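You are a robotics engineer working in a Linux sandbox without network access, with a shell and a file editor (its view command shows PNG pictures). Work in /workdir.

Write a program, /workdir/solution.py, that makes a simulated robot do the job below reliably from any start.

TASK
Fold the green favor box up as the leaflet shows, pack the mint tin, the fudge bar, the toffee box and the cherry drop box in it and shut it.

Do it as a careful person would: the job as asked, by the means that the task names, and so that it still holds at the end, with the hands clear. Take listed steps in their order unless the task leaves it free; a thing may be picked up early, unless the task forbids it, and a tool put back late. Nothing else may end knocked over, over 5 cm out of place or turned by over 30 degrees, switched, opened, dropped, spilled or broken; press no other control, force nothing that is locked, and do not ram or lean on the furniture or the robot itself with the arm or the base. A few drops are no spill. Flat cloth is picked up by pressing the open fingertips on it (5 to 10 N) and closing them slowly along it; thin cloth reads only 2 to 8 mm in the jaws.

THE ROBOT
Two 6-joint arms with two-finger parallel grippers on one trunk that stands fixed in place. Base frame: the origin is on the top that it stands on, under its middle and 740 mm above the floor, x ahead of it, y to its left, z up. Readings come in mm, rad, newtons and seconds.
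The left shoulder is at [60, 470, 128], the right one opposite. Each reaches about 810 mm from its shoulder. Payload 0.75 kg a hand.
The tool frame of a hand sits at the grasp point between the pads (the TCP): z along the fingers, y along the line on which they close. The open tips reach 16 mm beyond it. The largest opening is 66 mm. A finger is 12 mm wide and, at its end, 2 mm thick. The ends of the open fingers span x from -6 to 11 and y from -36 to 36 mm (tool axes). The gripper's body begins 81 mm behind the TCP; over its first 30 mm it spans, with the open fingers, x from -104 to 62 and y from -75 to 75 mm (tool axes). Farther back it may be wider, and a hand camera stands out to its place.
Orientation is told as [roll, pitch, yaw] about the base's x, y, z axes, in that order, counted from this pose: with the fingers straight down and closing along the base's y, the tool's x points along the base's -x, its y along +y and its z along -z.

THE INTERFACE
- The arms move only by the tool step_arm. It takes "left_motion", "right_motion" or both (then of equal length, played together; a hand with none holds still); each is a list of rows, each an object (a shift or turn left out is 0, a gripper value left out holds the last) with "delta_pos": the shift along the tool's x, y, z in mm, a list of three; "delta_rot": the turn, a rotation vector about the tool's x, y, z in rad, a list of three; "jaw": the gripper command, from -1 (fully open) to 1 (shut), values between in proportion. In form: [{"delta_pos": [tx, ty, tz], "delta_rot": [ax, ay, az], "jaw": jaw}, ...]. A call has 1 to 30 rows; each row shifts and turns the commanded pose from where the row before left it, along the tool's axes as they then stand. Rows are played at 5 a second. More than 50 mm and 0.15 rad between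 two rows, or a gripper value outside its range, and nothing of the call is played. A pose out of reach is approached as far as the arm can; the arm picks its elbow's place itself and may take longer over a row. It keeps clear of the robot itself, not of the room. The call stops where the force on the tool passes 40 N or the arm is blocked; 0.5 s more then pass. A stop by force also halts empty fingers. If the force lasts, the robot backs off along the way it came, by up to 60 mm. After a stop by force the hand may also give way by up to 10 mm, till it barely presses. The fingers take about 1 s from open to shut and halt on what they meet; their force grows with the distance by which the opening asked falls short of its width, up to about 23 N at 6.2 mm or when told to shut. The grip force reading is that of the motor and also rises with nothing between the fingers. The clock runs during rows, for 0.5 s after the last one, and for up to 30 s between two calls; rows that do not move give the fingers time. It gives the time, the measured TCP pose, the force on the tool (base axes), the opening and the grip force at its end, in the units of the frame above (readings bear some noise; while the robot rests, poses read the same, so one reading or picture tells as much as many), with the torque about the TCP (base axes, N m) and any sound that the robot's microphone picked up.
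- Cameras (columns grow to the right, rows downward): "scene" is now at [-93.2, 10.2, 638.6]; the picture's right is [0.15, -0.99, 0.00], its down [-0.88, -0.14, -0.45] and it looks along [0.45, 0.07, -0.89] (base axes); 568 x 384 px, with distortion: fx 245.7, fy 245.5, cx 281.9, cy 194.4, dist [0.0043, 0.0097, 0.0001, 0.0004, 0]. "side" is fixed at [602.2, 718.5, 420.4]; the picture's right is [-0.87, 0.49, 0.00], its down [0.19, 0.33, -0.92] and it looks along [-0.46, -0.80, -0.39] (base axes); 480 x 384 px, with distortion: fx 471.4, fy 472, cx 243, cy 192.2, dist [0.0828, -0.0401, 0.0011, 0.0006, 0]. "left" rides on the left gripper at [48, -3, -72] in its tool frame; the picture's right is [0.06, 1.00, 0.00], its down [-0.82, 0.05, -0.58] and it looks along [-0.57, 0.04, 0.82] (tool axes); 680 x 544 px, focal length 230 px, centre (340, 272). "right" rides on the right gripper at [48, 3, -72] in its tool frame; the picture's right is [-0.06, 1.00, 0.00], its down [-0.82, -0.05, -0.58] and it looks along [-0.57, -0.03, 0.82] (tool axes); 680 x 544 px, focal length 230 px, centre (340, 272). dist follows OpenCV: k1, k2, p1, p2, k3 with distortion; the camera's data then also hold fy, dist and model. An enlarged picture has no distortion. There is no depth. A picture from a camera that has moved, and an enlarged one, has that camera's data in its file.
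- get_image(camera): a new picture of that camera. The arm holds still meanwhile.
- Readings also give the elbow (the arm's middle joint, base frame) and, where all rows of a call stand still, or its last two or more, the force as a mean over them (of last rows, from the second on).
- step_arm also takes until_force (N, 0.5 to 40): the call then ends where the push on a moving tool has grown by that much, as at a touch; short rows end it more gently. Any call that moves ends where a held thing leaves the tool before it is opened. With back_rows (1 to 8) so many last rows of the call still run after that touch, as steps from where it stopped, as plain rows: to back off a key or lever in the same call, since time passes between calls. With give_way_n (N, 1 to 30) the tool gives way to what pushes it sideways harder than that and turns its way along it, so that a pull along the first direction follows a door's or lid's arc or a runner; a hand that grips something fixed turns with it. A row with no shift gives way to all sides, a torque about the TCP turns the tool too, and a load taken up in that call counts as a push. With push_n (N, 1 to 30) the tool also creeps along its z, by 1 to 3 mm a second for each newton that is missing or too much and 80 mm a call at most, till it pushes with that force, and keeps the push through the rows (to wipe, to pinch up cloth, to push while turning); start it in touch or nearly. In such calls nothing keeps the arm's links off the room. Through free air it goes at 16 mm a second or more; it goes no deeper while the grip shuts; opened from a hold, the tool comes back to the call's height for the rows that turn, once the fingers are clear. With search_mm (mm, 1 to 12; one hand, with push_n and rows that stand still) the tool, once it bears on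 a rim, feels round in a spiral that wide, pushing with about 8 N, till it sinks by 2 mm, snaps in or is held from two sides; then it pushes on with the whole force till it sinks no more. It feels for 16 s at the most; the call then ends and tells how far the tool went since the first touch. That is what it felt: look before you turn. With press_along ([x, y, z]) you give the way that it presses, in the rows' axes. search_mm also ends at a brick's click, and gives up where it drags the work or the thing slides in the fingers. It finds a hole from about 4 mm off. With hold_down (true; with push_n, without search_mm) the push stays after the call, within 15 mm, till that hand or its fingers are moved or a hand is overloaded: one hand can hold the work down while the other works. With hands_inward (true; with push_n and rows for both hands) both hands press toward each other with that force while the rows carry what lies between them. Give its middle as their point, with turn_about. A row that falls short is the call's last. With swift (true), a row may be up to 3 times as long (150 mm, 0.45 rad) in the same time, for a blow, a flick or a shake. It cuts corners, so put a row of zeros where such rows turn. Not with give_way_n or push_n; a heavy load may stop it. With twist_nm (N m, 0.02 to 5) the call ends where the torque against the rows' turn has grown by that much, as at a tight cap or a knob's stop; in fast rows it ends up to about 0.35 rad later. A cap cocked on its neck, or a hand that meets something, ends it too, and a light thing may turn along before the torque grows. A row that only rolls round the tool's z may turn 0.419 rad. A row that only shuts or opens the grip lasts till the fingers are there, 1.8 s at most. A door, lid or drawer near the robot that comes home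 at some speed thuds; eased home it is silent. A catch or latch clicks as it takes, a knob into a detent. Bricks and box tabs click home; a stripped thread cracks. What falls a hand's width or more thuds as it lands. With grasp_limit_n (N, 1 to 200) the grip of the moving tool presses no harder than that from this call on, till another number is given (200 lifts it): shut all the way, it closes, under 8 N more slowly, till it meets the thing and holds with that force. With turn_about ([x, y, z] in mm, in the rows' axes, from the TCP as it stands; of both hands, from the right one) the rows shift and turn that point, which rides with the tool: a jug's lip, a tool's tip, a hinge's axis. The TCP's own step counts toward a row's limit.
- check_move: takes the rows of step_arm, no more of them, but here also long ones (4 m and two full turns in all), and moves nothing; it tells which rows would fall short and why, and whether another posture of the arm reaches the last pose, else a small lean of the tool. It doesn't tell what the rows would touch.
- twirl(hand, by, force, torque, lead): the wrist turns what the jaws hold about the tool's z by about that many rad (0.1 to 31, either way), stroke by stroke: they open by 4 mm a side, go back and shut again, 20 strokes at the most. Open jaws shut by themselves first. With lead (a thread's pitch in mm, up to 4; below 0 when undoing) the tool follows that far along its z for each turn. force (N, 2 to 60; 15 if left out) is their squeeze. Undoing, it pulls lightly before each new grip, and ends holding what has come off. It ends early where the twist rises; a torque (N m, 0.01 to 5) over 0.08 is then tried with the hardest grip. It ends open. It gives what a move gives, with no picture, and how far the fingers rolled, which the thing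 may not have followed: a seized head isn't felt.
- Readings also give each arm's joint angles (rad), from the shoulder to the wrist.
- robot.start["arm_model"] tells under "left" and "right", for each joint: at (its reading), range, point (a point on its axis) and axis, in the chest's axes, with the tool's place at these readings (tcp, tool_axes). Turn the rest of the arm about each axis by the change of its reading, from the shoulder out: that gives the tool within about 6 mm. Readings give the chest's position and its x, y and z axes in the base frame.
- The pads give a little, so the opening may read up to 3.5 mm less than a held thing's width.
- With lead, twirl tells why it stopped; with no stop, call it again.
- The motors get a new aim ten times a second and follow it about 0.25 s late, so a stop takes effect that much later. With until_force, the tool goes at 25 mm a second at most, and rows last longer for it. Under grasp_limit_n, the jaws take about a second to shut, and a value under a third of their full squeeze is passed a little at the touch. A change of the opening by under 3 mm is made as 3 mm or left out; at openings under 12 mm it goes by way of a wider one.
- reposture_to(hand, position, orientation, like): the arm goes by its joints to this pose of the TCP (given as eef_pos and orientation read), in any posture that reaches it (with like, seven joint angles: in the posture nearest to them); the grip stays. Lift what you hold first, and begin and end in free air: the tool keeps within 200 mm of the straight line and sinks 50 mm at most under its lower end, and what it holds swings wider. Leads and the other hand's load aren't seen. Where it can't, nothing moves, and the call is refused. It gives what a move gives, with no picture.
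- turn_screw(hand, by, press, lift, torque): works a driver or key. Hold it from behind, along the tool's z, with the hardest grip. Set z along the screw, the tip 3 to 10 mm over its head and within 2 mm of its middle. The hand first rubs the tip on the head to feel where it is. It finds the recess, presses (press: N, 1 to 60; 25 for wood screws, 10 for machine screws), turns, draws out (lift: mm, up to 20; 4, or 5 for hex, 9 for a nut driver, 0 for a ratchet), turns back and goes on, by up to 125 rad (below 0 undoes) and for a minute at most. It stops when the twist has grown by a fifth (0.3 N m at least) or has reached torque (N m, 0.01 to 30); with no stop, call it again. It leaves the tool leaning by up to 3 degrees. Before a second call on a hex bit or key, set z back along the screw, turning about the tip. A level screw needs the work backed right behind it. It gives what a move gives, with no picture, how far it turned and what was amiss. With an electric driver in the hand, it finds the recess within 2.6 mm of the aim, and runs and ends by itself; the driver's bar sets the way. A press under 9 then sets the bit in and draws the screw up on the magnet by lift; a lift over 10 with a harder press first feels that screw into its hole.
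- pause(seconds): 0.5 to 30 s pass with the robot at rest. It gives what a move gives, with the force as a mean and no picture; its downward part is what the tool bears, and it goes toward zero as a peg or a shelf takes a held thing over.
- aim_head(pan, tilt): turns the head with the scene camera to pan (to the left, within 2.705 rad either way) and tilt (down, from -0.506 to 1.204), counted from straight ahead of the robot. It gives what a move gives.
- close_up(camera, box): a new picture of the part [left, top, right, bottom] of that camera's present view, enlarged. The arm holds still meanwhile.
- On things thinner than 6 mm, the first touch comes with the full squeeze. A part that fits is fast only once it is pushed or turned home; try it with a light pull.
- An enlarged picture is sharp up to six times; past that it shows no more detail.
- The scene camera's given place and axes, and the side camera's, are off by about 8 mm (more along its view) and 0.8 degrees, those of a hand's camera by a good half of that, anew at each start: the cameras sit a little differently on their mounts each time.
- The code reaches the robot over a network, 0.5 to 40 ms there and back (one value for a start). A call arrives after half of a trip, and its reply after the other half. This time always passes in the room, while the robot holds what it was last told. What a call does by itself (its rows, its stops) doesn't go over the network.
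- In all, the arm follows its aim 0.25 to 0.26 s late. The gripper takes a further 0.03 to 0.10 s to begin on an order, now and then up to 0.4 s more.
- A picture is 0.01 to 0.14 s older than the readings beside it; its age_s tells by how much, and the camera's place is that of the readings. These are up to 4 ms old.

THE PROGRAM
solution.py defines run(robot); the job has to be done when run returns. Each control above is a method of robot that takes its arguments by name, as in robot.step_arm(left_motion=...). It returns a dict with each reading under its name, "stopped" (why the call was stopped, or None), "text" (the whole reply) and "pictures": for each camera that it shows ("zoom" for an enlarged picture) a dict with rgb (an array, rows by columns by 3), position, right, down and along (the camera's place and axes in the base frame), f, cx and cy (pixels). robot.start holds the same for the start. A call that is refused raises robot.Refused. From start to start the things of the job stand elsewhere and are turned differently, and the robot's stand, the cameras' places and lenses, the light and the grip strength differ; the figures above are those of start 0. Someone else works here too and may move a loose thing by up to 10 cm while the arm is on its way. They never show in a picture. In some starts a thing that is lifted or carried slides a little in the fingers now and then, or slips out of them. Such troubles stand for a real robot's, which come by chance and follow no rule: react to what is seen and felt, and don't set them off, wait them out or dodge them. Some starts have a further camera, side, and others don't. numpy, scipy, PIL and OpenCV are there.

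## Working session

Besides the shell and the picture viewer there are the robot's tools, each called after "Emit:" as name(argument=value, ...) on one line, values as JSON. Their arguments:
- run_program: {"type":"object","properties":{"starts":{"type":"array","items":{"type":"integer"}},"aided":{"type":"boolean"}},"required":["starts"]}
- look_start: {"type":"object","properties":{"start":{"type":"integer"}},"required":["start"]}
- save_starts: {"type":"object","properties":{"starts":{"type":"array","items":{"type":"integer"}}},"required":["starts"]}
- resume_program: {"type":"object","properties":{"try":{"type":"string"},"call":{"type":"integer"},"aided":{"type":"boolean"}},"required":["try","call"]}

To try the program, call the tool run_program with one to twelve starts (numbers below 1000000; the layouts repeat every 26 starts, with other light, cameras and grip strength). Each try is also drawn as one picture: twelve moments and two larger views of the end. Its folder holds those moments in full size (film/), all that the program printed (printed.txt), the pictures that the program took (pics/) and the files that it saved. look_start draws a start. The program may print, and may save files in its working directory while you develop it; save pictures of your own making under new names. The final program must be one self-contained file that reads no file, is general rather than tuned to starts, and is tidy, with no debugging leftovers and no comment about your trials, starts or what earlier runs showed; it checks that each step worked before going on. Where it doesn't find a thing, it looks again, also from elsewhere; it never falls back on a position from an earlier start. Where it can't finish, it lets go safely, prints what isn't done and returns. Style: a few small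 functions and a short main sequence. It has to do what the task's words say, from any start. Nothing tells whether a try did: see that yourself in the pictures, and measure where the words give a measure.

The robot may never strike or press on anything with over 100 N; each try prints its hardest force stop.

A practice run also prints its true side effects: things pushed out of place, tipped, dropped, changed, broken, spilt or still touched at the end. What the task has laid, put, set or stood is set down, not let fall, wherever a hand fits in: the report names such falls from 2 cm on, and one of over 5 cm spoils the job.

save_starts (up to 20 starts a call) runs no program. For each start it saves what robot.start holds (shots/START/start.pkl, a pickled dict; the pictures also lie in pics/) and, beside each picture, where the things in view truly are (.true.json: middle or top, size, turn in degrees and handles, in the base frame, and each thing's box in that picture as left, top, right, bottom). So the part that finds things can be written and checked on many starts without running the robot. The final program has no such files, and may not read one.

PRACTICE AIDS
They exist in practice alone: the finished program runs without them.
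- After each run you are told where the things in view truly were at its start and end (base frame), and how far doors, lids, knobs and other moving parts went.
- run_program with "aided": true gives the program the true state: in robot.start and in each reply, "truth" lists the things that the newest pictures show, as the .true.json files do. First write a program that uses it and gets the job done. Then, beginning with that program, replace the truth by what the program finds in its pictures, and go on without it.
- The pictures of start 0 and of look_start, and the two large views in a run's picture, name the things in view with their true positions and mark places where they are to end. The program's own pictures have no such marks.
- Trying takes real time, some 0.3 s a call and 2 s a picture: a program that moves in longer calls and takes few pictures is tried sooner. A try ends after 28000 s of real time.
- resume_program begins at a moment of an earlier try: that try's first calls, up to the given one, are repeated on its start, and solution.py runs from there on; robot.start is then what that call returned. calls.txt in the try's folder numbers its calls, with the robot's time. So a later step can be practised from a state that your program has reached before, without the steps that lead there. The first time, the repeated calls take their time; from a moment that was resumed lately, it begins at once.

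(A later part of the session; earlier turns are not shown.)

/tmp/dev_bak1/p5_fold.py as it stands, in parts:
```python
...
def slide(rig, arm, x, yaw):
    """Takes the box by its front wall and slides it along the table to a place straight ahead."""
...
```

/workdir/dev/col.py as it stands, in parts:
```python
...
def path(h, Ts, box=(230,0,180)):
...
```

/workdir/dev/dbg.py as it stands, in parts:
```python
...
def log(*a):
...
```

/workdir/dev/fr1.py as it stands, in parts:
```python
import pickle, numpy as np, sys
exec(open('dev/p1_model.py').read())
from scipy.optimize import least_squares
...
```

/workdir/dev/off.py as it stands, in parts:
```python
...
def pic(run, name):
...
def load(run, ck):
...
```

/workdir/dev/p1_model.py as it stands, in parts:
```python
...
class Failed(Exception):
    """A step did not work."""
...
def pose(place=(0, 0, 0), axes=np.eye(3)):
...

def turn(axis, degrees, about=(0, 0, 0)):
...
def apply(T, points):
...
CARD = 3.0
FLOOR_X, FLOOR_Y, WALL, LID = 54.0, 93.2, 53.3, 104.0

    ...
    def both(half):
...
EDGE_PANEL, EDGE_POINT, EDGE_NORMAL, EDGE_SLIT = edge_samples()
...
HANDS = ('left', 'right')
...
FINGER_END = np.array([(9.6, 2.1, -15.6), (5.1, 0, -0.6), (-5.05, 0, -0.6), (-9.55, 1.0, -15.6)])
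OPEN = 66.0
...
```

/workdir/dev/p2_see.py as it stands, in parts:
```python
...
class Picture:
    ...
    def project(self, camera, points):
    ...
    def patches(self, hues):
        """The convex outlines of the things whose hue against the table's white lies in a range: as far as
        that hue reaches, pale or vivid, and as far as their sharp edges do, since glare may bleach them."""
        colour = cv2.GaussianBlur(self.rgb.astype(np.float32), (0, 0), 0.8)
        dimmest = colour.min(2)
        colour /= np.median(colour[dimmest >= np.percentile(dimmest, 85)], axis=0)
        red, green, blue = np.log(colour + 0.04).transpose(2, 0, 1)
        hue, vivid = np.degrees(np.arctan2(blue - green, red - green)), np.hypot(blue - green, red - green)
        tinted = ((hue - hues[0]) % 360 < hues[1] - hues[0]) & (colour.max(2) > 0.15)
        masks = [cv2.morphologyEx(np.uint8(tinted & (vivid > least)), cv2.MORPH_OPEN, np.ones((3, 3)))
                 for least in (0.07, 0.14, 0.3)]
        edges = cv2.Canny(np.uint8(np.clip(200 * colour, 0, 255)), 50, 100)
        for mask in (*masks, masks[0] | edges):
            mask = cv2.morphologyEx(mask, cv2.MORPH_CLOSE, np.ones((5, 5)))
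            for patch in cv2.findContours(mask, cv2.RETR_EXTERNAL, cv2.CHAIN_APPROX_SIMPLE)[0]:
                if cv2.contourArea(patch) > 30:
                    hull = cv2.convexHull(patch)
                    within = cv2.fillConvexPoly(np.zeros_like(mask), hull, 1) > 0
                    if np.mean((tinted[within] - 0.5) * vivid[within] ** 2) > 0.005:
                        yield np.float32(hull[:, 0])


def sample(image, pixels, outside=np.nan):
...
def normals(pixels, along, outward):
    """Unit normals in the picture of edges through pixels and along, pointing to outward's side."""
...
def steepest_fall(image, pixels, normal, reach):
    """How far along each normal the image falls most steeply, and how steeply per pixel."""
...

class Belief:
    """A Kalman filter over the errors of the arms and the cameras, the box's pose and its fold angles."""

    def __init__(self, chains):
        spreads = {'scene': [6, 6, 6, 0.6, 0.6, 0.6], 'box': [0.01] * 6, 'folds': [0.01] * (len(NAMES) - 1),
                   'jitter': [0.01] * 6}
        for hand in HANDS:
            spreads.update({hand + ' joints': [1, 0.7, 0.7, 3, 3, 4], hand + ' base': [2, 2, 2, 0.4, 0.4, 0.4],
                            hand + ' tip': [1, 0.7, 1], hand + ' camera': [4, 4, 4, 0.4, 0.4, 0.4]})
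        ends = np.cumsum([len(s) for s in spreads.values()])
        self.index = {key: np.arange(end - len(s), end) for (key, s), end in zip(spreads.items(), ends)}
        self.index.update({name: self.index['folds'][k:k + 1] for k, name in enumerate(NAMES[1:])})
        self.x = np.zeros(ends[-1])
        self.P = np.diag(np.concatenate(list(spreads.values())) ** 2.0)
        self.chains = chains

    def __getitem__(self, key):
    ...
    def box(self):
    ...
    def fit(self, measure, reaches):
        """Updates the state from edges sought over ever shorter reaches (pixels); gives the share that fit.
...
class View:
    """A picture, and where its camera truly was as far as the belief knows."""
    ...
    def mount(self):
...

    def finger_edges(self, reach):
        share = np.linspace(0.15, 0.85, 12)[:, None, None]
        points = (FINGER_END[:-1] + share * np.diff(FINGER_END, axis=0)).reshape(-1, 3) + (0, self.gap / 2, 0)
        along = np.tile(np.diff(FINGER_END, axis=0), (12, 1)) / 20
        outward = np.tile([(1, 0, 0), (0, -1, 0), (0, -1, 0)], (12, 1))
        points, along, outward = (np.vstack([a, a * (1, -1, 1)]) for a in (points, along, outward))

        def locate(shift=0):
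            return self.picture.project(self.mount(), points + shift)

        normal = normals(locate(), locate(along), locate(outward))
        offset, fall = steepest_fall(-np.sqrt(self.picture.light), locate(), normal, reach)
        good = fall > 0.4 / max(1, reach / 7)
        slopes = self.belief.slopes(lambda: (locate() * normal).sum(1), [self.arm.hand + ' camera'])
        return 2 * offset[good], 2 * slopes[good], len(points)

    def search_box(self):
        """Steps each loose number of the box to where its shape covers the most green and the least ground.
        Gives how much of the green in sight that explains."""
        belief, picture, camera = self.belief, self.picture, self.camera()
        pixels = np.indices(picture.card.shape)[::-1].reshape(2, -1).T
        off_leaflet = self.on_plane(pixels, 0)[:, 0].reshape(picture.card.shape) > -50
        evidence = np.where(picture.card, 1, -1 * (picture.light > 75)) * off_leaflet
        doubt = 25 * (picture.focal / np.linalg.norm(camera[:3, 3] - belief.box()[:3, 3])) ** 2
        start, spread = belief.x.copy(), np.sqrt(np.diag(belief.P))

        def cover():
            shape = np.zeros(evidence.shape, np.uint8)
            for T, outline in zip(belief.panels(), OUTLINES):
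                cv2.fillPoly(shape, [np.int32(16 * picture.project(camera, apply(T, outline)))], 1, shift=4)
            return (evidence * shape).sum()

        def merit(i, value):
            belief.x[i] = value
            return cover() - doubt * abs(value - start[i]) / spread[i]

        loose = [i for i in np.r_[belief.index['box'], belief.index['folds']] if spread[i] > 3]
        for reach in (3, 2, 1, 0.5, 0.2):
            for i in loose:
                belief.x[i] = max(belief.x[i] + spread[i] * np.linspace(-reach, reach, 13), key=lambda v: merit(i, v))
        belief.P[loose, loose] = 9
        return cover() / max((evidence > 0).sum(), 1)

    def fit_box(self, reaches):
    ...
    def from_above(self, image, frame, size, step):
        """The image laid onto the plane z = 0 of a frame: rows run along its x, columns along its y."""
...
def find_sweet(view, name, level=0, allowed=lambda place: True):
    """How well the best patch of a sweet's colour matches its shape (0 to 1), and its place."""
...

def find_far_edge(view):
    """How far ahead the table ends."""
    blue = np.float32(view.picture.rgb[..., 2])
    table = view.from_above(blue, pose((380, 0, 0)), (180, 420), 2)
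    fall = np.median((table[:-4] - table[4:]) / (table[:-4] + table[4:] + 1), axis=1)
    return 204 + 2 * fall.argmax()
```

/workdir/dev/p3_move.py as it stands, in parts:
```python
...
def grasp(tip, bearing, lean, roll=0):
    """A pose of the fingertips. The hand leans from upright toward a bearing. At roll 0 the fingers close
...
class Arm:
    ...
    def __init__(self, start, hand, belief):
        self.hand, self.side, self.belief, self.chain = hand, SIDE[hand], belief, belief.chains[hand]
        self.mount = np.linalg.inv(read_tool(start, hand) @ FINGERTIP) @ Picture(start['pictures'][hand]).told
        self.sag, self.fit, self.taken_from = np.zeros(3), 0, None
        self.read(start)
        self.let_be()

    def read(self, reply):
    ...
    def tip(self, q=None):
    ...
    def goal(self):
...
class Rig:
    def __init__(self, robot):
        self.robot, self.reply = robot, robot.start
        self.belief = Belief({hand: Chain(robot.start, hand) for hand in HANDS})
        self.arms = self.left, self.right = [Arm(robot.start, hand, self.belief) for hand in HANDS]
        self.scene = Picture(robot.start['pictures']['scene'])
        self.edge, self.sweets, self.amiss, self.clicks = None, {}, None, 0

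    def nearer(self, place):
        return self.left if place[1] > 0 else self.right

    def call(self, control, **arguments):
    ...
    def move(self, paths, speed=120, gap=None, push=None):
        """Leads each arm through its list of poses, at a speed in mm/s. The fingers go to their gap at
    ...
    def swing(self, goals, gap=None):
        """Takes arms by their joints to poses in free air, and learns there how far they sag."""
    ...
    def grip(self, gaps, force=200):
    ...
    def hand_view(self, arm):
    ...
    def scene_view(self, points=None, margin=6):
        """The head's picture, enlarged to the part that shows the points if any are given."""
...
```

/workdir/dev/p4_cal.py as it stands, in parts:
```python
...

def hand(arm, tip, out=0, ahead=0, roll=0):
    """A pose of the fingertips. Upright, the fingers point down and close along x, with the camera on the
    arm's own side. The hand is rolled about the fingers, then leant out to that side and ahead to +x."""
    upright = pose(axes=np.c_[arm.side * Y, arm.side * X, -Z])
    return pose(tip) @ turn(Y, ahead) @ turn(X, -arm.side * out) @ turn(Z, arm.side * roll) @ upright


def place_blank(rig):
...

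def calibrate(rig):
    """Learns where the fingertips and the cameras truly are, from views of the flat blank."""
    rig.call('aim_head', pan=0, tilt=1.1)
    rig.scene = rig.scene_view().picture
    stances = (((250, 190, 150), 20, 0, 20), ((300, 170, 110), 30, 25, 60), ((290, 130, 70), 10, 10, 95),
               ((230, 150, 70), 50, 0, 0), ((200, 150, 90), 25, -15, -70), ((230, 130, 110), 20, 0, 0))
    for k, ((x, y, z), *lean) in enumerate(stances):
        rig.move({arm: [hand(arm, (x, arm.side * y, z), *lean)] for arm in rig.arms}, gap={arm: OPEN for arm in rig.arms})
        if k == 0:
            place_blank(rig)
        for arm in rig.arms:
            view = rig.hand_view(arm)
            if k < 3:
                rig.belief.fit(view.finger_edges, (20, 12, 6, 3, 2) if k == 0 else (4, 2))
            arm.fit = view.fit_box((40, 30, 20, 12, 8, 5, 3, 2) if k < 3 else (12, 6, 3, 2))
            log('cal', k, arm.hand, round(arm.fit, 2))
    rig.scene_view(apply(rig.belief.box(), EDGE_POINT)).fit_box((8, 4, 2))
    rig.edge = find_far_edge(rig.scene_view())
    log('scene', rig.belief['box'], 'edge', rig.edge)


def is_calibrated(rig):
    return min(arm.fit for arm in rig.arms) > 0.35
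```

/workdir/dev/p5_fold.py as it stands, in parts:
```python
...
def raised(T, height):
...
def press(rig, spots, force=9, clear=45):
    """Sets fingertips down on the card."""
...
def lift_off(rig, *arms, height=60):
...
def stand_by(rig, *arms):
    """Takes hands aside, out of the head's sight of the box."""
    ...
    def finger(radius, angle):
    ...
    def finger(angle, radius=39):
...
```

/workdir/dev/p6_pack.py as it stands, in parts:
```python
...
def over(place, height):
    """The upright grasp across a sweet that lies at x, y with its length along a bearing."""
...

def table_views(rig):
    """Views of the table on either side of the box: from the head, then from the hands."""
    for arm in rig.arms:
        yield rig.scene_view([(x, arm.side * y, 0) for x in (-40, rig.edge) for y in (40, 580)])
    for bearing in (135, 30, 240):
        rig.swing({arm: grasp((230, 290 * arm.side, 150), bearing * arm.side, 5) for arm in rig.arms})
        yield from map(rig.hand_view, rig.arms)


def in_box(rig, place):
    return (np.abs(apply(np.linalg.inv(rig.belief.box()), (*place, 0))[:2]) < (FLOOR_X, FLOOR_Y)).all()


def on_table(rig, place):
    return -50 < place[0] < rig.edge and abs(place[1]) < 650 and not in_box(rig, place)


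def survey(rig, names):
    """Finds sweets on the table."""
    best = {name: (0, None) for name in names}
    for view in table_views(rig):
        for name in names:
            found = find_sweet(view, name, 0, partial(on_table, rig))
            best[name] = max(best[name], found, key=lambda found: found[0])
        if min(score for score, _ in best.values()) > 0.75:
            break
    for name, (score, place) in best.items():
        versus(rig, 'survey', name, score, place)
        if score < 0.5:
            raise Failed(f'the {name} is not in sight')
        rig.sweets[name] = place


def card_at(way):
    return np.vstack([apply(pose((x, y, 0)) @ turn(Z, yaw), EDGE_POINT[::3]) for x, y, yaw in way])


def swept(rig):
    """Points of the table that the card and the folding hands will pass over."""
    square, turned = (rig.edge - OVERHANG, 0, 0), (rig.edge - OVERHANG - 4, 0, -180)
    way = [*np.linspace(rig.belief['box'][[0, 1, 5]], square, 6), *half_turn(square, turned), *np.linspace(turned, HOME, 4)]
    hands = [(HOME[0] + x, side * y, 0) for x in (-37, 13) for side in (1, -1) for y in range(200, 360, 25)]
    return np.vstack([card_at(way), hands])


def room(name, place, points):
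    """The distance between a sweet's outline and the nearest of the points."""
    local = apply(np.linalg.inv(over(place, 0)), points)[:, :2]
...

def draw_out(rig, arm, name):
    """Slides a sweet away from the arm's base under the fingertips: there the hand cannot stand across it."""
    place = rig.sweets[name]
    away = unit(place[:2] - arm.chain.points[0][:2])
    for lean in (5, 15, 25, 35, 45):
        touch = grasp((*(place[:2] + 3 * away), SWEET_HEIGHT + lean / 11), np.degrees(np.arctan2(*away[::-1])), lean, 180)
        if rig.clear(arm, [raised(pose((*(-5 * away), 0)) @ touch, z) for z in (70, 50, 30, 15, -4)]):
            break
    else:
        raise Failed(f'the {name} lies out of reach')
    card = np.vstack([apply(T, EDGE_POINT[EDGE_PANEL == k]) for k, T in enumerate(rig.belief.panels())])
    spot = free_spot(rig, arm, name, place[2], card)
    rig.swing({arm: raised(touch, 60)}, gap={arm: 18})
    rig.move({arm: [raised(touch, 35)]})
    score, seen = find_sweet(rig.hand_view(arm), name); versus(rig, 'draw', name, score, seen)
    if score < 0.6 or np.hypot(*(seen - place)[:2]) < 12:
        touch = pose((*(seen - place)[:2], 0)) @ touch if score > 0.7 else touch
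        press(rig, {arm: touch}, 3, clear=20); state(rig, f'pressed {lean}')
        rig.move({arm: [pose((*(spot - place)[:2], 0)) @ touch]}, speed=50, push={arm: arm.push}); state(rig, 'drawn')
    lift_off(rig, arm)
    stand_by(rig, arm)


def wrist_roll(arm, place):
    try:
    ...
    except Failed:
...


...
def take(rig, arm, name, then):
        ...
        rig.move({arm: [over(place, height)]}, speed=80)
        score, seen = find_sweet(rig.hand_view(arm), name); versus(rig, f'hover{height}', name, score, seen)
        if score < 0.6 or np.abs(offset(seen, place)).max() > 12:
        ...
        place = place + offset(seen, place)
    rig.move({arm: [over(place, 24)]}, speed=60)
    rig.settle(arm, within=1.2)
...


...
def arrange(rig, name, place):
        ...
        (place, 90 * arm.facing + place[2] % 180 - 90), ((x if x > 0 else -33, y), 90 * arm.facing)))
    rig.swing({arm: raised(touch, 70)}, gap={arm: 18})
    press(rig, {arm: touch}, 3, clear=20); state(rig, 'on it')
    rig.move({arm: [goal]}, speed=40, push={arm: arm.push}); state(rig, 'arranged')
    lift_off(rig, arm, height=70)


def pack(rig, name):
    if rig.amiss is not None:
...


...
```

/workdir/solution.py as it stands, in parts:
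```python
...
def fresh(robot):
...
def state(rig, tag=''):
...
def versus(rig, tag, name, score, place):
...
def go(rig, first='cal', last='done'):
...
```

```bash
cd /workdir; grep -h '^lifted   L' runs/05[489]_start*/log.txt | grep -v 'R .*g44' | cut -c1-95 | awk 'NR%1==0' | grep 'g0 R' | head -30
```

```text
lifted   L 12,-221,5 e0,1,-2 F1,0,3 g0 R 54,55,43 e-1,4,-3 F1,6,-1 g2 | box=230,-3,16,-182,7 fr
lifted   L 12,-222,6 e0,0,-1 F-3,1,4 g0 R 55,53,41 e0,2,-4 F1,7,-1 g2 | box=235,-2,16,-181,8 fr
lifted   L 12,-222,8 e0,0,1 F-1,1,-5 g0 R 56,54,43 e1,3,-2 F1,7,-2 g2 | box=237,-4,17,-181,8 fr
lifted   L 10,-222,6 e-2,0,-1 F-1,0,-3 g0 R 54,53,44 e-1,2,-1 F3,7,-1 g2 | box=234,-1,17,-180,8
lifted   L 13,-222,7 e1,0,0 F4,-2,-3 g0 R 53,53,38 e-3,2,-7 F2,7,-2 g2 | box=245,-1,12,-179,5 f
lifted   L 12,-222,7 e0,0,0 F4,-3,-1 g0 R 54,53,43 e-1,2,-3 F1,7,-1 g2 | box=237,-1,17,-181,8 f
lifted   L 12,-222,7 e0,0,0 F4,-1,-3 g0 R 53,51,44 e-2,0,-1 F3,8,-1 g2 | box=235,0,15,-181,7 fr
lifted   L 10,-222,7 e-2,0,0 F2,0,-3 g0 R 55,53,43 e0,2,-3 F2,8,-2 g2 | box=226,-2,17,-182,8 fr
lifted   L 17,-223,6 e5,-1,-1 F0,0,2 g0 R 54,54,43 e-2,3,-2 F2,8,-2 g2 | box=241,1,14,-181,6 fr
lifted   L 12,-222,8 e0,0,1 F-3,0,1 g0 R 54,51,44 e-1,0,-1 F2,6,-1 g2 | box=228,-1,16,-180,8 fr
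lifted   L 13,-221,6 e1,1,-1 F2,0,2 g0 R 53,52,44 e-3,1,-1 F1,6,-1 g2 | box=242,-3,16,-181,7 fr
lifted   L 13,-222,6 e1,0,-1 F2,-1,2 g0 R 53,52,42 e-2,1,-3 F1,7,-2 g2 | box=235,-3,14,-181,7 f
lifted   L 11,-222,6 e-1,0,-1 F-3,0,-1 g0 R 53,53,43 e-2,2,-3 F2,7,-1 g3 | box=236,-4,15,-183,7
lifted   L 13,-221,7 e1,1,0 F2,0,3 g0 R 54,52,45 e-1,0,0 F2,7,-1 g2 | box=226,-3,16,-182,8 fron
lifted   L 13,-222,6 e1,0,-1 F2,0,3 g0 R 54,53,44 e-1,2,-1 F2,8,-2 g2 | box=232,-4,16,-182,8 fr
lifted   L 13,-221,7 e1,1,0 F-3,3,7 g0 R 55,53,43 e0,2,-3 F2,7,-1 g2 | box=241,3,17,-180,8 fron
lifted   L 13,-222,7 e1,0,0 F-8,6,12 g0 R 55,52,45 e0,1,0 F2,7,-2 g2 | box=242,0,16,-179,7 fron
lifted   L 11,-224,7 e-1,-2,0 F3,-2,-3 g0 R 56,52,44 e1,1,-2 F2,7,-2 g2 | box=241,-3,17,-179,8 
lifted   L 12,-221,7 e0,1,0 F0,0,-5 g0 R 54,53,43 e-1,2,-3 F2,7,-1 g2 | box=234,1,16,-181,8 fro
lifted   L 13,-223,6 e1,-1,-1 F1,-1,-4 g0 R 55,52,45 e-1,1,-1 F2,7,-1 g2 | box=238,-2,18,-180,9
```

```bash
cd /workdir; for d in runs/05[89]_start*; do echo "${d#runs/} $(grep -h '^pressed  ' $d/log.txt | head -1 | cut -c9-85) $(grep -h '^press  ' $d/log.txt | head -1| cut -c9-40)"; done; grep '^cal' runs/059_start15/log.txt | tr '\n' ';'; python3 dev/off.py <<E
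for r in ('059_start15','059_start12','059_start14','058_start7','059_start16'):
    rig=load(r,'cal'); b=rig.belief
    for h in HANDS: print(r[4:],h[0],b[h+' joints'],b[h+' base'],b[h+' tip'],b[h+' camera'])
E
```

```text
058_start10  L 5,-90,56 e-1,-1,0 F0,-3,14 g44 R 5,88,55 e-1,-1,-1 F2,6,16 g44 | top+=88 t 
058_start2  L 6,-89,58 e0,0,2 F-1,2,15 g44 R 6,89,57 e0,0,1 F2,4,14 g44 | top-=89 top+=8 
058_start6  L 6,-89,56 e0,0,0 F3,-5,14 g44 R 6,89,55 e0,0,-1 F1,3,14 g44 | top-=88 top+= 
058_start7  L 6,-88,57 e0,1,1 F1,-4,18 g44 R 7,90,55 e1,1,-1 F1,1,16 g44 | top-=88 top+= 
058_start8  L 6,-90,57 e0,-1,1 F1,-2,13 g44 R 4,89,57 e-2,0,1 F1,3,17 g44 | top+=88 top- 
058_start9  L 6,-90,57 e0,-1,1 F0,0,14 g44 R 5,89,56 e-1,0,0 F0,2,15 g44 | top+=86 top-= 
059_start11  L 7,-89,56 e1,0,0 F2,-4,19 g44 R 7,90,55 e1,1,-1 F2,4,15 g44 | top-=91 top+= 
059_start12  L 5,-91,56 e-1,-2,0 F3,-4,22 g44 R 6,92,51 e0,3,-5 F1,2,16 g45 | box=236,0,2 
059_start13  L 5,-90,56 e-1,-1,0 F0,-2,20 g44 R 6,89,56 e0,0,0 F2,4,20 g44 | top-=88 top+  L 36,-2,53 e1,-2,-3 F-2,5,4 g24
059_start14  L 4,-91,55 e-2,-2,-1 F2,-3,17 g44 R 5,90,57 e-1,1,1 F1,4,20 g44 | box=228,-1  L 36,0,55 e1,0,-2 F1,-3,7 g24 |
059_start15  L 5,-88,61 e0,1,5 F2,-6,25 g44 R 5,89,56 e-1,0,0 F3,9,21 g44 | top-=90 top+=  L 36,0,58 e1,0,2 F1,-3,16 g24 |
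059_start16  L 6,-89,57 e0,0,1 F-1,-1,20 g44 R 6,91,56 e0,2,0 F0,1,19 g44 | top-=88 top+=  L 36,-1,55 e1,-1,-1 F1,-2,5 g24
059_start17  L 7,-91,56 e1,-2,0 F1,0,17 g44 R 6,89,55 e0,0,-1 F2,5,18 g44 | top+=90 top-= 
cal 0 left 0.74;cal 0 right 0.65;cal 1 left 0.73;cal 1 right 0.65;cal 2 left 0.62;cal 2 right 0.69;cal 3 left 0.6;cal 3 right 0.59;cal 4 left 0.76;cal 4 right 0.72;cal 5 left 0.76;cal 5 right 0.64;start15 l [ 0.8 -0.5  0.1 -1.7  2.3  2.7] [ 0.9 -0.6  2.3  0.1  0.1 -0.1] [ 2.8 -1.7 -2.8] [ 0.   0.3 -8.4 -0.1 -0.1 -0.4]
start15 r [ 0.9  0.3 -0.3 -2.9  2.3 -2.3] [ 0.5 -0.1  1.  -0.1 -0.   0.1] [ 0.1  0.3 -1.1] [-1.4  2.7  4.2 -0.2 -0.5  0.1]
start12 l [ 1.1  0.6 -0.2 -4.1 -0.7 -2.4] [-0.6 -3.2  0.8  0.5 -0.5 -0.2] [ 0.6 -0.3 -0.2] [-5.5 -2.  -3.1  0.1  0.3  0.4]
start12 r [ 0.3  0.8 -0.6 -1.5  0.1 -0.9] [ 0.3  2.9 -1.3 -0.  -0.1  0. ] [-1.2 -1.   2. ] [-4.6 -3.7  3.5  0.2 -0.   0.2]
start14 l [-0.7 -0.1  0.3  0.3  0.8 -3.5] [ 1.1 -0.3  0.8  0.1  0.   0.1] [ 0.4 -0.1 -0. ] [-4.6 -5.7  2.2  0.1 -0.  -0.3]
start14 r [ 1.2  0.4 -0.4 -1.8 -1.7 -1.6] [ 0.4  0.6 -0.2  0.1 -0.2  0.2] [ 0.4  0.4 -0.3] [ 2.5 -0.   6.1 -0.4  0.1 -0.4]
start7 l [-0.6 -0.4 -0.2  3.1  1.1  3.7] [0.5 1.2 0.2 0.1 0.  0.1] [ 0.9 -0.2 -0.7] [  0.8  -0.7 -10.4  -0.2   0.3  -0.1]
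start7 r [ 0.1  0.3 -0.  -1.6  1.8 -0.6] [ 0.5 -0.3  0.6 -0.1 -0.   0. ] [-0.1  0.3  0.2] [ 4.6 -5.5 -2.6  0.3  0.2  0.2]
start16 l [ 0.5  0.2 -0.7  0.6 -0.1 -3. ] [ 0.3 -1.   0.1  0.1 -0.  -0.1] [ 0.7 -0.1 -0.9] [ 2.4 -1.  -0.4  0.1 -0.2  0.1]
start16 r [ 0.1  0.3  0.3 -2.5  2.   2.4] [ 0.8  1.8  1.1 -0.  -0.3  0. ] [ 0.1  0.2 -0.4] [ 4.5 -0.7  8.2  0.2 -0.   0.1]
```

```bash
cd /workdir; python3 dev/off.py <<E
ims=[]
for r,h,ns in (('059_start15','left',('005_left','008_left','012_left')),('059_start12','right',('006_right','009_right','013_right'))):
    rig=load(r,'cal'); arm=rig.left if h=='left' else rig.right
    for n in ns:
        v=View(rig.belief,pic(r,n),arm); im=cv2.resize(v.picture.rgb[190:330,200:480,::-1],None,fx=3,fy=3,interpolation=cv2.INTER_CUBIC); im=(255*(im/255.)**.6).astype(np.uint8)
        for s in (1,-1):
            p=v.picture.project(v.mount(),(FINGER_END+(0,33,0))*(1,s,1)); cv2.polylines(im,[np.int32(((p-(200,190))*3+1)*16)],False,(0,0,255),1,shift=4)
        ims.append(im)
cv2.imwrite('v.png',np.vstack([np.hstack([ims[i],ims[i+3]]) for i in range(3)]))
E
```

```text
(no output)
```

View /workdir/tmp/v.png

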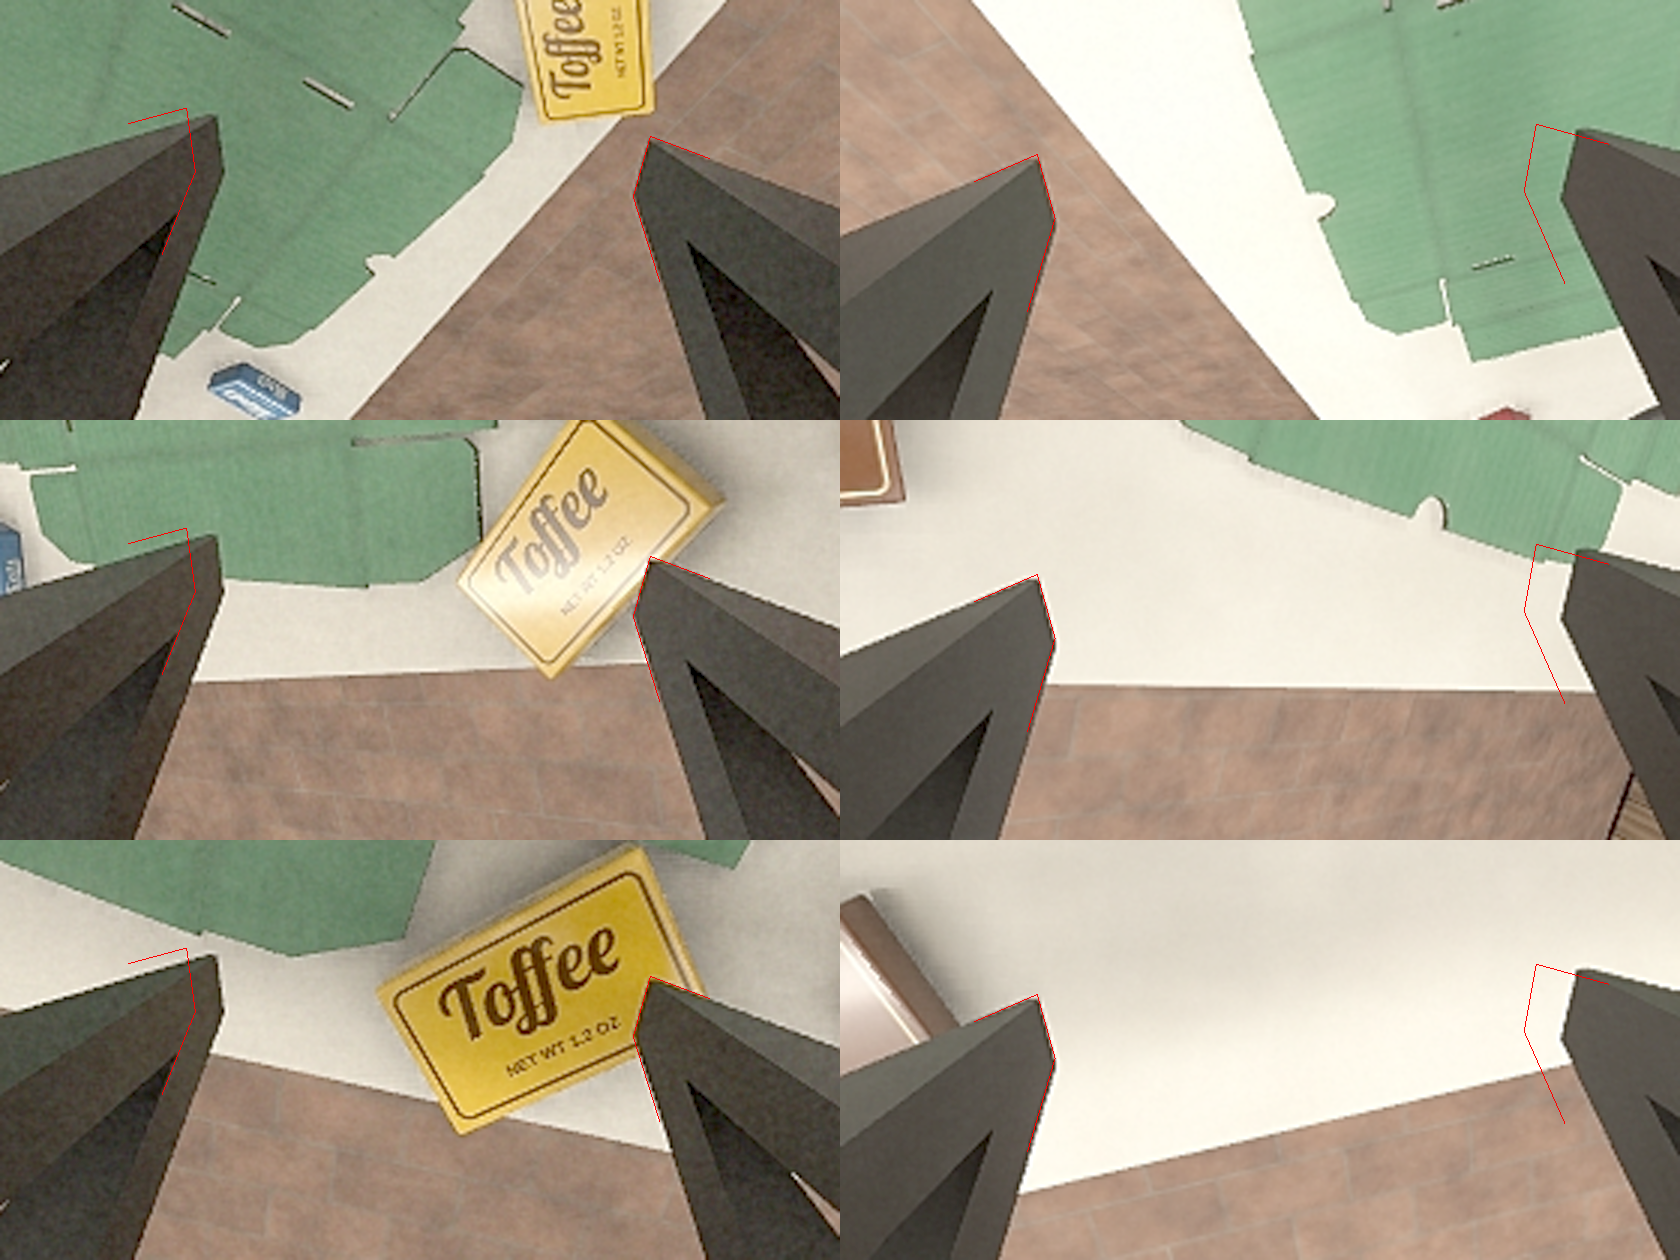

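```bash
cd /workdir; python3 - <<'E'
s=open('dev/p2_see.py').read()
old=s[s.index("    def finger_edges(self, reach):"):s.index("    def search_box(self):")]
new='''    def finger_edges(self, reach):
        points, along, outward = finger_outline(self.gap)

        def locate(shift=0):
            return self.picture.project(self.mount(), points + shift)

        normal = normals(locate(), locate(along), locate(outward))
        offset, fall = steepest_fall(-np.sqrt(self.picture.light), locate(), normal, reach)
        slopes = self.belief.slopes(lambda: (locate() * normal).sum(1), [self.arm.hand + ' camera'])
        return 2 * offset[fall > 0.4], 2 * slopes[fall > 0.4], len(points)

    def search_fingers(self):
        """Shifts the camera on its mount to where the fingers' outline is darkest within and lightest outside."""
        points, _, outward = finger_outline(self.gap)
        mount, light = self.arm.mount, gaussian_filter(np.log(self.picture.light + 10), 1)
        shifts = np.mgrid[-18:19:1.5, -18:19:1.5, -18:19:1.5].reshape(3, -1).T
        seen = points - (shifts @ mount[:3, :3].T)[:, None]
        outside, within = (sample(light, self.picture.project(mount, seen + side * outward), 0) for side in (1, -1))
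        contrast = np.clip(outside - within, -0.4, 0.4).mean(1)
        self.belief.x[self.belief.index[self.arm.hand + ' camera'][:3]] = shifts[contrast.argmax()]

'''
s=s.replace(old,new)
s=s.replace('''class Belief:
''','''def finger_outline(gap):
    """Points on the outline of the fingers' ends, and at each the way along it and the way out of the finger."""
    edges = np.diff(FINGER_END, axis=0)
    points = (FINGER_END[:-1] + np.linspace(0.15, 0.85, 12)[:, None, None] * edges).reshape(-1, 3) + (0, gap / 2, 0)
    along, outward = np.tile(edges / 20, (12, 1)), np.tile([(1, 0, 0), (0, -1, 0), (0, -1, 0)], (12, 1))
    return [np.vstack([a, a * (1, -1, 1)]) for a in (points, along, outward)]


class Belief:
''')
open('dev/p2_see.py','w').write(s)
E
cat > tmp/t_fing.py <<'E'
import time
def trial(start, datas, tag):
    class R: pass
    R.start = start; out = []
    for h in HANDS:
        rig = Rig(R); arm = rig.left if h == 'left' else rig.right; sh = []
        for k, d in enumerate(datas[h]):
            v = View(rig.belief, d, arm); v.gap = 66
            if k == 0: v.search_fingers(); first = rig.belief[h + ' camera'][:3].copy()
            sh.append(rig.belief.fit(v.finger_edges, (5, 3, 2) if k == 0 else (3, 2)))
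        out.append(f"{h[0]} {np.round(np.array(sh)*100).astype(int)} {rig.belief[h + ' camera'][:3]} d{np.abs(first - rig.belief[h + ' camera'][:3]).max():.1f}")
    print(tag, *out)
t=time.time()
for d in sorted(glob.glob('/workdir/runs/05[489]_start*')):
    run = d.split('/')[-1]; start = pickle.load(open(d + '/ck_cal.pkl', 'rb'))['start']
    datas = {h: [pic(run, os.path.basename(f)[:-5]) for f in sorted(glob.glob(d + f'/pics/*_{h}.json'))[1:4]] for h in HANDS}
    trial(start, datas, run[4:]); b = load(run, 'cal').belief
    print('        was', b['left camera'][:3], b['right camera'][:3]) if run[-2:] in ('12','15') else 0
print(time.time()-t)
E
python3 dev/off.py < tmp/t_fing.py
```

```text
start1 l [88 85 89] [ 1.7 -0.2 -5.1] d0.9 r [88 96 96] [ 3.6 -2.8  8.1] d0.6
start2 l [88 81 88] [-3.8  1.   2.2] d0.8 r [85 90 83] [ 0.3  3.5 -0.2] d0.5
start3 l [90 92 89] [ 0.6 -1.2 -1.6] d0.6 r [86 89 88] [-2.3  7.9 -6. ] d0.7
start4 l [88 93 92] [  3.2   2.5 -13.9] d1.0 r [93 89 88] [-1.9 -4.5 -2. ] d1.0
start5 l [90 89 90] [ 0.2  0.5 -4.8] d1.2 r [79 79 81] [-0.5  3.6  8.4] d0.6
start7 l [83 90 93] [  1.4  -0.1 -10.5] d3.0 r [82 86 86] [ 5.  -5.8 -2.7] d0.5
start10 l [85 89 90] [-3.5 -2.8 -1.4] d1.6 r [96 90 92] [-3.2 -1.  -2. ] d1.0
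start2 l [88 85 85] [-3.8  1.   2.2] d0.8 r [82 83 88] [ 0.3  3.5 -0.2] d0.5
start6 l [90 86 96] [-2.  -0.1  4.7] d0.5 r [93 92 94] [-0.6  0.2  0.7] d0.7
start7 l [85 86 93] [  1.4  -0.1 -10.5] d1.5 r [82 86 83] [ 5.  -5.8 -2.7] d0.5
start8 l [79 78 71] [-1.3  0.3  7.5] d1.5 r [81 79 81] [ 2.8 -0.5 -2.1] d1.0
start9 l [89 86 85] [-1.7  2.9  5.4] d2.1 r [92 89 86] [ -0.3   0.8 -10.1] d0.8
start11 l [85 86 83] [-1.9  3.4 -3.2] d0.4 r [93 92 92] [ 1.9  2.7 -5.9] d1.4
start12 l [86 79 83] [-5.  -2.  -3.3] d1.0 r [85 93 93] [-6.7 -4.9 10.2] d1.1
        was [-5.5 -2.  -3.1] [-4.6 -3.7  3.5]
start13 l [93 92 93] [ 3.5  1.2 -2. ] d1.0 r [78 89 93] [ 1.7 -0.9 -5.2] d0.7
start14 l [79 88 85] [-4.8 -5.9  2.3] d0.8 r [85 76 81] [2.7 0.4 6.3] d0.4
start15 l [97 97 94] [ -2.6   1.6 -15.5] d1.0 r [75 67 64] [-2.2  2.8  4.4] d0.8
        was [ 0.   0.3 -8.4] [-1.4  2.7  4.2]
start16 l [82 79 82] [ 2.  -1.1 -0.5] d0.5 r [79 69 61] [ 4.4 -1.   8. ] d0.5
start17 l [81 74 88] [-4.4  2.3  4.4] d0.8 r [85 92 86] [1.3 0.6 0.2] d0.6
14.325778007507324
```

Emit:
save_starts(starts=[900001,900002,900003,900004,900005,900006,900007,900008,900009,900010,900011,900012,900013,900014,900015,900016,900017,900018,900019,900020])

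```text
shots/900001: start.pkl, pics/000_scene.true.json, pics/000_right.true.json, pics/000_left.true.json, pics/000_side.true.json
shots/900002: start.pkl, pics/000_scene.true.json, pics/000_right.true.json, pics/000_left.true.json, pics/000_side.true.json
shots/900003: start.pkl, pics/000_scene.true.json, pics/000_right.true.json, pics/000_left.true.json, pics/000_side.true.json
shots/900004: start.pkl, pics/000_scene.true.json, pics/000_right.true.json, pics/000_left.true.json, pics/000_side.true.json
shots/900005: start.pkl, pics/000_scene.true.json, pics/000_right.true.json, pics/000_left.true.json, pics/000_side.true.json
shots/900006: start.pkl, pics/000_scene.true.json, pics/000_right.true.json, pics/000_left.true.json, pics/000_side.true.json
shots/900007: start.pkl, pics/000_scene.true.json, pics/000_right.true.json, pics/000_left.true.json, pics/000_side.true.json
shots/900008: start.pkl, pics/000_scene.true.json, pics/000_right.true.json, pics/000_left.true.json, pics/000_side.true.json
shots/900009: start.pkl, pics/000_scene.true.json, pics/000_right.true.json, pics/000_left.true.json, pics/000_side.true.json
shots/900010: start.pkl, pics/000_scene.true.json, pics/000_right.true.json, pics/000_left.true.json, pics/000_side.true.json
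shots/900011: start.pkl, pics/000_scene.true.json, pics/000_right.true.json, pics/000_left.true.json, pics/000_side.true.json
shots/900012: start.pkl, pics/000_scene.true.json, pics/000_right.true.json, pics/000_left.true.json, pics/000_side.true.json
shots/900013: start.pkl, pics/000_scene.true.json, pics/000_right.true.json, pics/000_left.true.json, pics/000_side.true.json
shots/900014: start.pkl, pics/000_scene.true.json, pics/000_right.true.json, pics/000_left.true.json, pics/000_side.true.json
shots/900015: start.pkl, pics/000_scene.true.json, pics/000_right.true.json, pics/000_left.true.json, pics/000_side.true.json
shots/900016: start.pkl, pics/000_scene.true.json, pics/000_right.true.json, pics/000_left.true.json, pics/000_side.true.json
shots/900017: start.pkl, pics/000_scene.true.json, pics/000_right.true.json, pics/000_left.true.json, pics/000_side.true.json
shots/900018: start.pkl, pics/000_scene.true.json, pics/000_right.true.json, pics/000_left.true.json, pics/000_side.true.json
shots/900019: start.pkl, pics/000_scene.true.json, pics/000_right.true.json, pics/000_left.true.json, pics/000_side.true.json
shots/900020: start.pkl, pics/000_scene.true.json, pics/000_right.true.json, pics/000_left.true.json, pics/000_side.true.json
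```

```bash
cd /workdir; sed -i 's/np.mgrid\[-18:19:1.5, -18:19:1.5, -18:19:1.5\]/np.mgrid[-13.5:14:1.5, -13.5:14:1.5, -25.5:26:1.5]/; s/\[4, 4, 4, 0.4, 0.4, 0.4\]/[4, 4, 7, 0.4, 0.4, 0.4]/' dev/p2_see.py; python3 dev/off.py <<'E'
rows=[]
for d in sorted(glob.glob('/workdir/shots/*/start.pkl')):
    start=pickle.load(open(d,'rb'))
    class R: pass
    R.start=start; rig=Rig(R)
    for arm in rig.arms:
        v=View(rig.belief,start['pictures'][arm.hand],arm); v.search_fingers(); sh=rig.belief.fit(v.finger_edges,(5,3,2))
        im=cv2.resize(v.picture.rgb[200:320,210:470,::-1],None,fx=1.5,fy=1.5,interpolation=cv2.INTER_CUBIC); im=(255*(im/255.)**.6).astype(np.uint8)
        for s in (1,-1):
            p=v.picture.project(v.mount(),(FINGER_END+(0,33,0))*(1,s,1)); cv2.polylines(im,[np.int32(((p-(210,200))*1.5+.25)*16)],False,(0,0,255),1,shift=4)
        rows.append((sh,d.split('/')[-2],arm.hand,rig.belief[arm.hand+' camera'][:3].copy(),im))
rows.sort(key=lambda r:r[0]); C=np.array([r[3] for r in rows]); print(len(rows),C.mean(0),C.std(0),np.abs(C).max(0))
for r in rows[:8]: print(round(r[0],2),*r[1:4])
cv2.imwrite('v.png',np.vstack([np.hstack([r[4] for r in rows[i:i+3]]) for i in (0,3)]))
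E
```

```text
92 [-0.  -0.5 -0. ] [2.6 2.7 5.3] [ 6.7  7.8 15.7]
0.64 22 left [ 0.1  0.2 -1.1]
0.64 3 right [-2.5  7.8 -6.2]
0.64 8 left [-1.2  0.3  7.7]
0.68 16 right [ 4.4 -0.9  8.2]
0.68 18 left [-0.4 -3.7 11.2]
0.71 4 left [  3.3   2.4 -13.9]
0.74 13 right [ 1.6 -1.  -5.4]
0.75 900012 right [ 1.  -3.3 -6.7]
```

View /workdir/tmp/v.png

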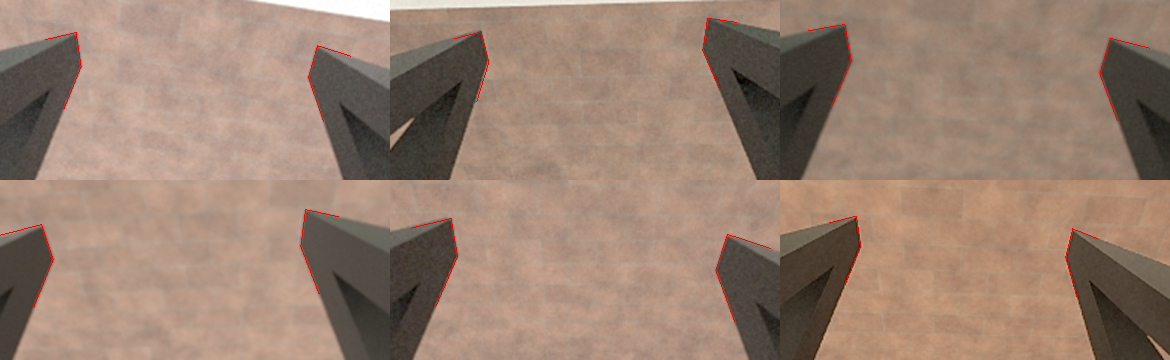

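```bash
cd /workdir; python3 - <<'E'
def sub(f, *pairs):
    s=open(f).read()
    for a,b in pairs:
        assert s.count(a)==1,(f,a,s.count(a)); s=s.replace(a,b)
    open(f,'w').write(s)
sub('dev/p1_model.py', ("FLOOR_X, FLOOR_Y, WALL, LID = 54.0, 93.2, 53.3, 104.0","FLOOR_X, FLOOR_Y, WALL = 54.0, 93.2, 53.3"))
s=open('dev/p2_see.py').read()
sub('dev/p2_see.py', (s[s.index("def find_far_edge"):], '''def find_edge(view, middle, bearing, size):
    """Where the table ends along a bearing, within a strip about a point."""
    frame = pose((*middle, 0)) @ turn(Z, bearing)
    table = view.from_above(np.float32(view.picture.rgb[..., 2]), frame, size, 2)
    fall = np.median((table[:-4] - table[4:]) / (table[:-4] + table[4:] + 1), axis=1)
    return apply(frame, (4 - size[0] + 2 * fall.argmax(), 0, 0))
'''),
("""        self.x = np.zeros(ends[-1])
        self.P = np.diag(np.concatenate(list(spreads.values())) ** 2.0)
        self.chains = chains
""","""        self.spreads, self.chains = np.concatenate(list(spreads.values())), chains
        self.forget()

    def forget(self):
        self.x, self.P = np.zeros(len(self.spreads)), np.diag(self.spreads ** 2)
"""),
("""            mask = cv2.morphologyEx(mask, cv2.MORPH_CLOSE, np.ones((5, 5)))
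""","""            mask = cv2.morphologyEx(mask, cv2.MORPH_CLOSE, np.ones((5, 5)))
"""))
sub('dev/p3_move.py', ("self.sag, self.fit, self.taken_from = np.zeros(3), 0, None","self.sag, self.calibrated, self.taken_from = np.zeros(3), False, None"),
("self.edge, self.sweets, self.amiss, self.clicks = None, {}, None, 0","self.edge, self.ends, self.sweets, self.amiss, self.clicks = None, None, {}, None, 0"))
s=open('dev/p4_cal.py').read()
sub('dev/p4_cal.py', (s[s.index("def calibrate"):], '''def calibrate(rig):
    """Learns where the fingertips and the cameras truly are, from views of the flat blank."""
    rig.belief.forget()
    rig.call('aim_head', pan=0, tilt=1.1)
    rig.scene = rig.scene_view().picture
    stances = (((250, 190, 150), 20, 0, 20), ((300, 170, 110), 30, 25, 60), ((290, 130, 70), 10, 10, 95),
               ((230, 150, 70), 50, 0, 0), ((200, 150, 90), 25, -15, -70), ((230, 130, 110), 20, 0, 0))
    for k, ((x, y, z), *lean) in enumerate(stances):
        rig.move({arm: [stance(arm, (x, arm.side * y, z), *lean)] for arm in rig.arms}, gap=rig.both(OPEN))
        if k == 0:
            place_blank(rig)
        for arm in rig.arms:
            view = rig.hand_view(arm)
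            if k == 0:
                view.search_fingers()
            fingers = rig.belief.fit(view.finger_edges, (5, 3, 2))
            blank = view.fit_box((40, 30, 20, 12, 8, 5, 3, 2) if k < 3 else (12, 6, 3, 2))
            arm.calibrated = fingers > 0.52 and blank > 0.35
            log('cal', k, arm.hand, round(fingers, 2), round(blank, 2), rig.belief[arm.hand + ' tip'])
    rig.scene_view(apply(rig.belief.box(), EDGE_POINT)).fit_box((8, 4, 2))
    view = rig.scene_view()
    rig.edge = find_edge(view, (380, 0), 0, (180, 420))[0]
    rig.ends = [find_edge(view, (rig.edge - 60, 660 * side), 90 * side, (124, 50))[1] for side in (-1, 1)]
    log('scene', rig.belief['box'], 'edge', rig.edge, np.array(rig.ends))


def is_calibrated(rig):
    return all(arm.calibrated for arm in rig.arms)
'''), ("def hand(arm,","def stance(arm,"))
sub('dev/p3_move.py', ("""    def nearer(self, place):""","""    def both(self, value):
        return dict.fromkeys(self.arms, value)

    def nearer(self, place):"""))
import re
for f in ('dev/p5_fold.py','dev/p6_pack.py','dev/p7_lid.py'):
    s=open(f).read(); s=re.sub(r'gap=\{arm: (\w+) for arm in rig\.arms\}', r'gap=rig.both(\1)', s); open(f,'w').write(s)
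s=open('dev/p6_pack.py').read()
sub('dev/p6_pack.py',
(s[s.index("def table_views"):s.index("def in_box")], '''def table_views(rig):
    """Pairs of views of the table on either side of the box: from the head, then from the hands."""
    yield [rig.scene_view([(x, arm.side * y, 0) for x in (-40, rig.edge) for y in (40, 580)]) for arm in rig.arms]
    for bearing in (135, 30, 240):
        goals = {arm: grasp((230, 290 * arm.side, 150), bearing * arm.side, 5) for arm in rig.arms}
        rig.swing(goals, gap=rig.both(OPEN))
        yield [rig.hand_view(arm) for arm in rig.arms]


'''),
(s[s.index("def on_table"):s.index("def card_at")], '''def on_table(rig, place):
    """Whether a place is on the table, and neither in the box nor under the robot's trunk."""
    return (-50 < place[0] < rig.edge and rig.ends[0] < place[1] < rig.ends[1]
            and np.hypot(*place) > 70 and not in_box(rig, place))


def survey(rig, names):
    """Finds sweets on the table. A poor sight of one near its known place only confirms that place."""
    best = {name: (0, None) for name in names}
    for views in table_views(rig):
        for name in names:
            sights = [find_sweet(view, name, 0, partial(on_table, rig)) for view in views]
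            best[name] = max(best[name], *sights, key=lambda sight: sight[0])
        if min(score for score, _ in best.values()) > 0.82:
            break
    for name, (score, place) in best.items():
        versus(rig, 'survey', name, score, place)
        if score < 0.5:
            raise Failed(f'the {name} is not in sight')
        if score > 0.82 or name not in rig.sweets or np.hypot(*(place - rig.sweets[name])[:2]) > 35:
            rig.sweets[name] = place


def confirm(rig, arm, name, place):
    """The exact place of a sweet under an open hand, if it still lies about where it was."""
    score, seen = find_sweet(rig.hand_view(arm), name, 0, partial(on_table, rig)); versus(rig, 'hover', name, score, seen)
    if score > 0.82:
        rig.sweets[name] = seen
    if score < 0.6 or np.abs(offset(seen, place)).max() > 12:
        raise Failed(f'the {name} is not where it was')
    return place + offset(seen, place)


'''),
('''def draw_out(rig, arm, name):''','''def slide(rig, arm, touch, goal):
    """Sets the fingertips on a sweet, lower till it bears them, and slides it along."""
    rig.grip({arm: 18})
    press(rig, {arm: touch}, 3, clear=20); state(rig, 'pressed')
    for _ in range(3):
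        if arm.tip()[2, 3] < arm.goal[2, 3]:
            rig.move({arm: [raised(arm.goal, -1.5)]}, push={arm: arm.push}); state(rig, 'lower')
    rig.move({arm: [raised(goal, arm.goal[2, 3] - goal[2, 3])]}, speed=45, push={arm: arm.push}); state(rig, 'drawn')
    lift_off(rig, arm, height=70)


def draw_out(rig, arm, name):'''),
(s[s.index("    rig.swing({arm: raised(touch, 60)}, gap={arm: 18})"):s.index("def wrist_roll")], '''    rig.swing({arm: raised(touch, 60)}, gap={arm: OPEN})
    rig.move({arm: [raised(touch, 30)]})
    seen = confirm(rig, arm, name, place)
    slide(rig, arm, *(pose((*(at - place)[:2], 0)) @ touch for at in (seen, spot)))
    rig.sweets[name] = spot
    stand_by(rig, arm)


'''),
(s[s.index("        score, seen = find_sweet(rig.hand_view(arm), name); versus(rig, f'hover{height}'"):s.index("    rig.move({arm: [over(place, 24)]}")], '''        place = confirm(rig, arm, name, place)
'''),
(s[s.index("    rig.swing({arm: raised(touch, 70)}, gap={arm: 18})"):s.index("def pack(")], '''    rig.swing({arm: raised(touch, 70)}, gap={arm: 18})
    slide(rig, arm, touch, goal)


'''),
)
E
dev/mk.sh <<E
def experiment(robot): go(fresh(robot))
E
python3 dev/undef.py solution.py
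```

```text
undefined set()
unused ['run', 'overlay', 'true_box', 'truth_line', 'restore', 'snap', 'run']
```

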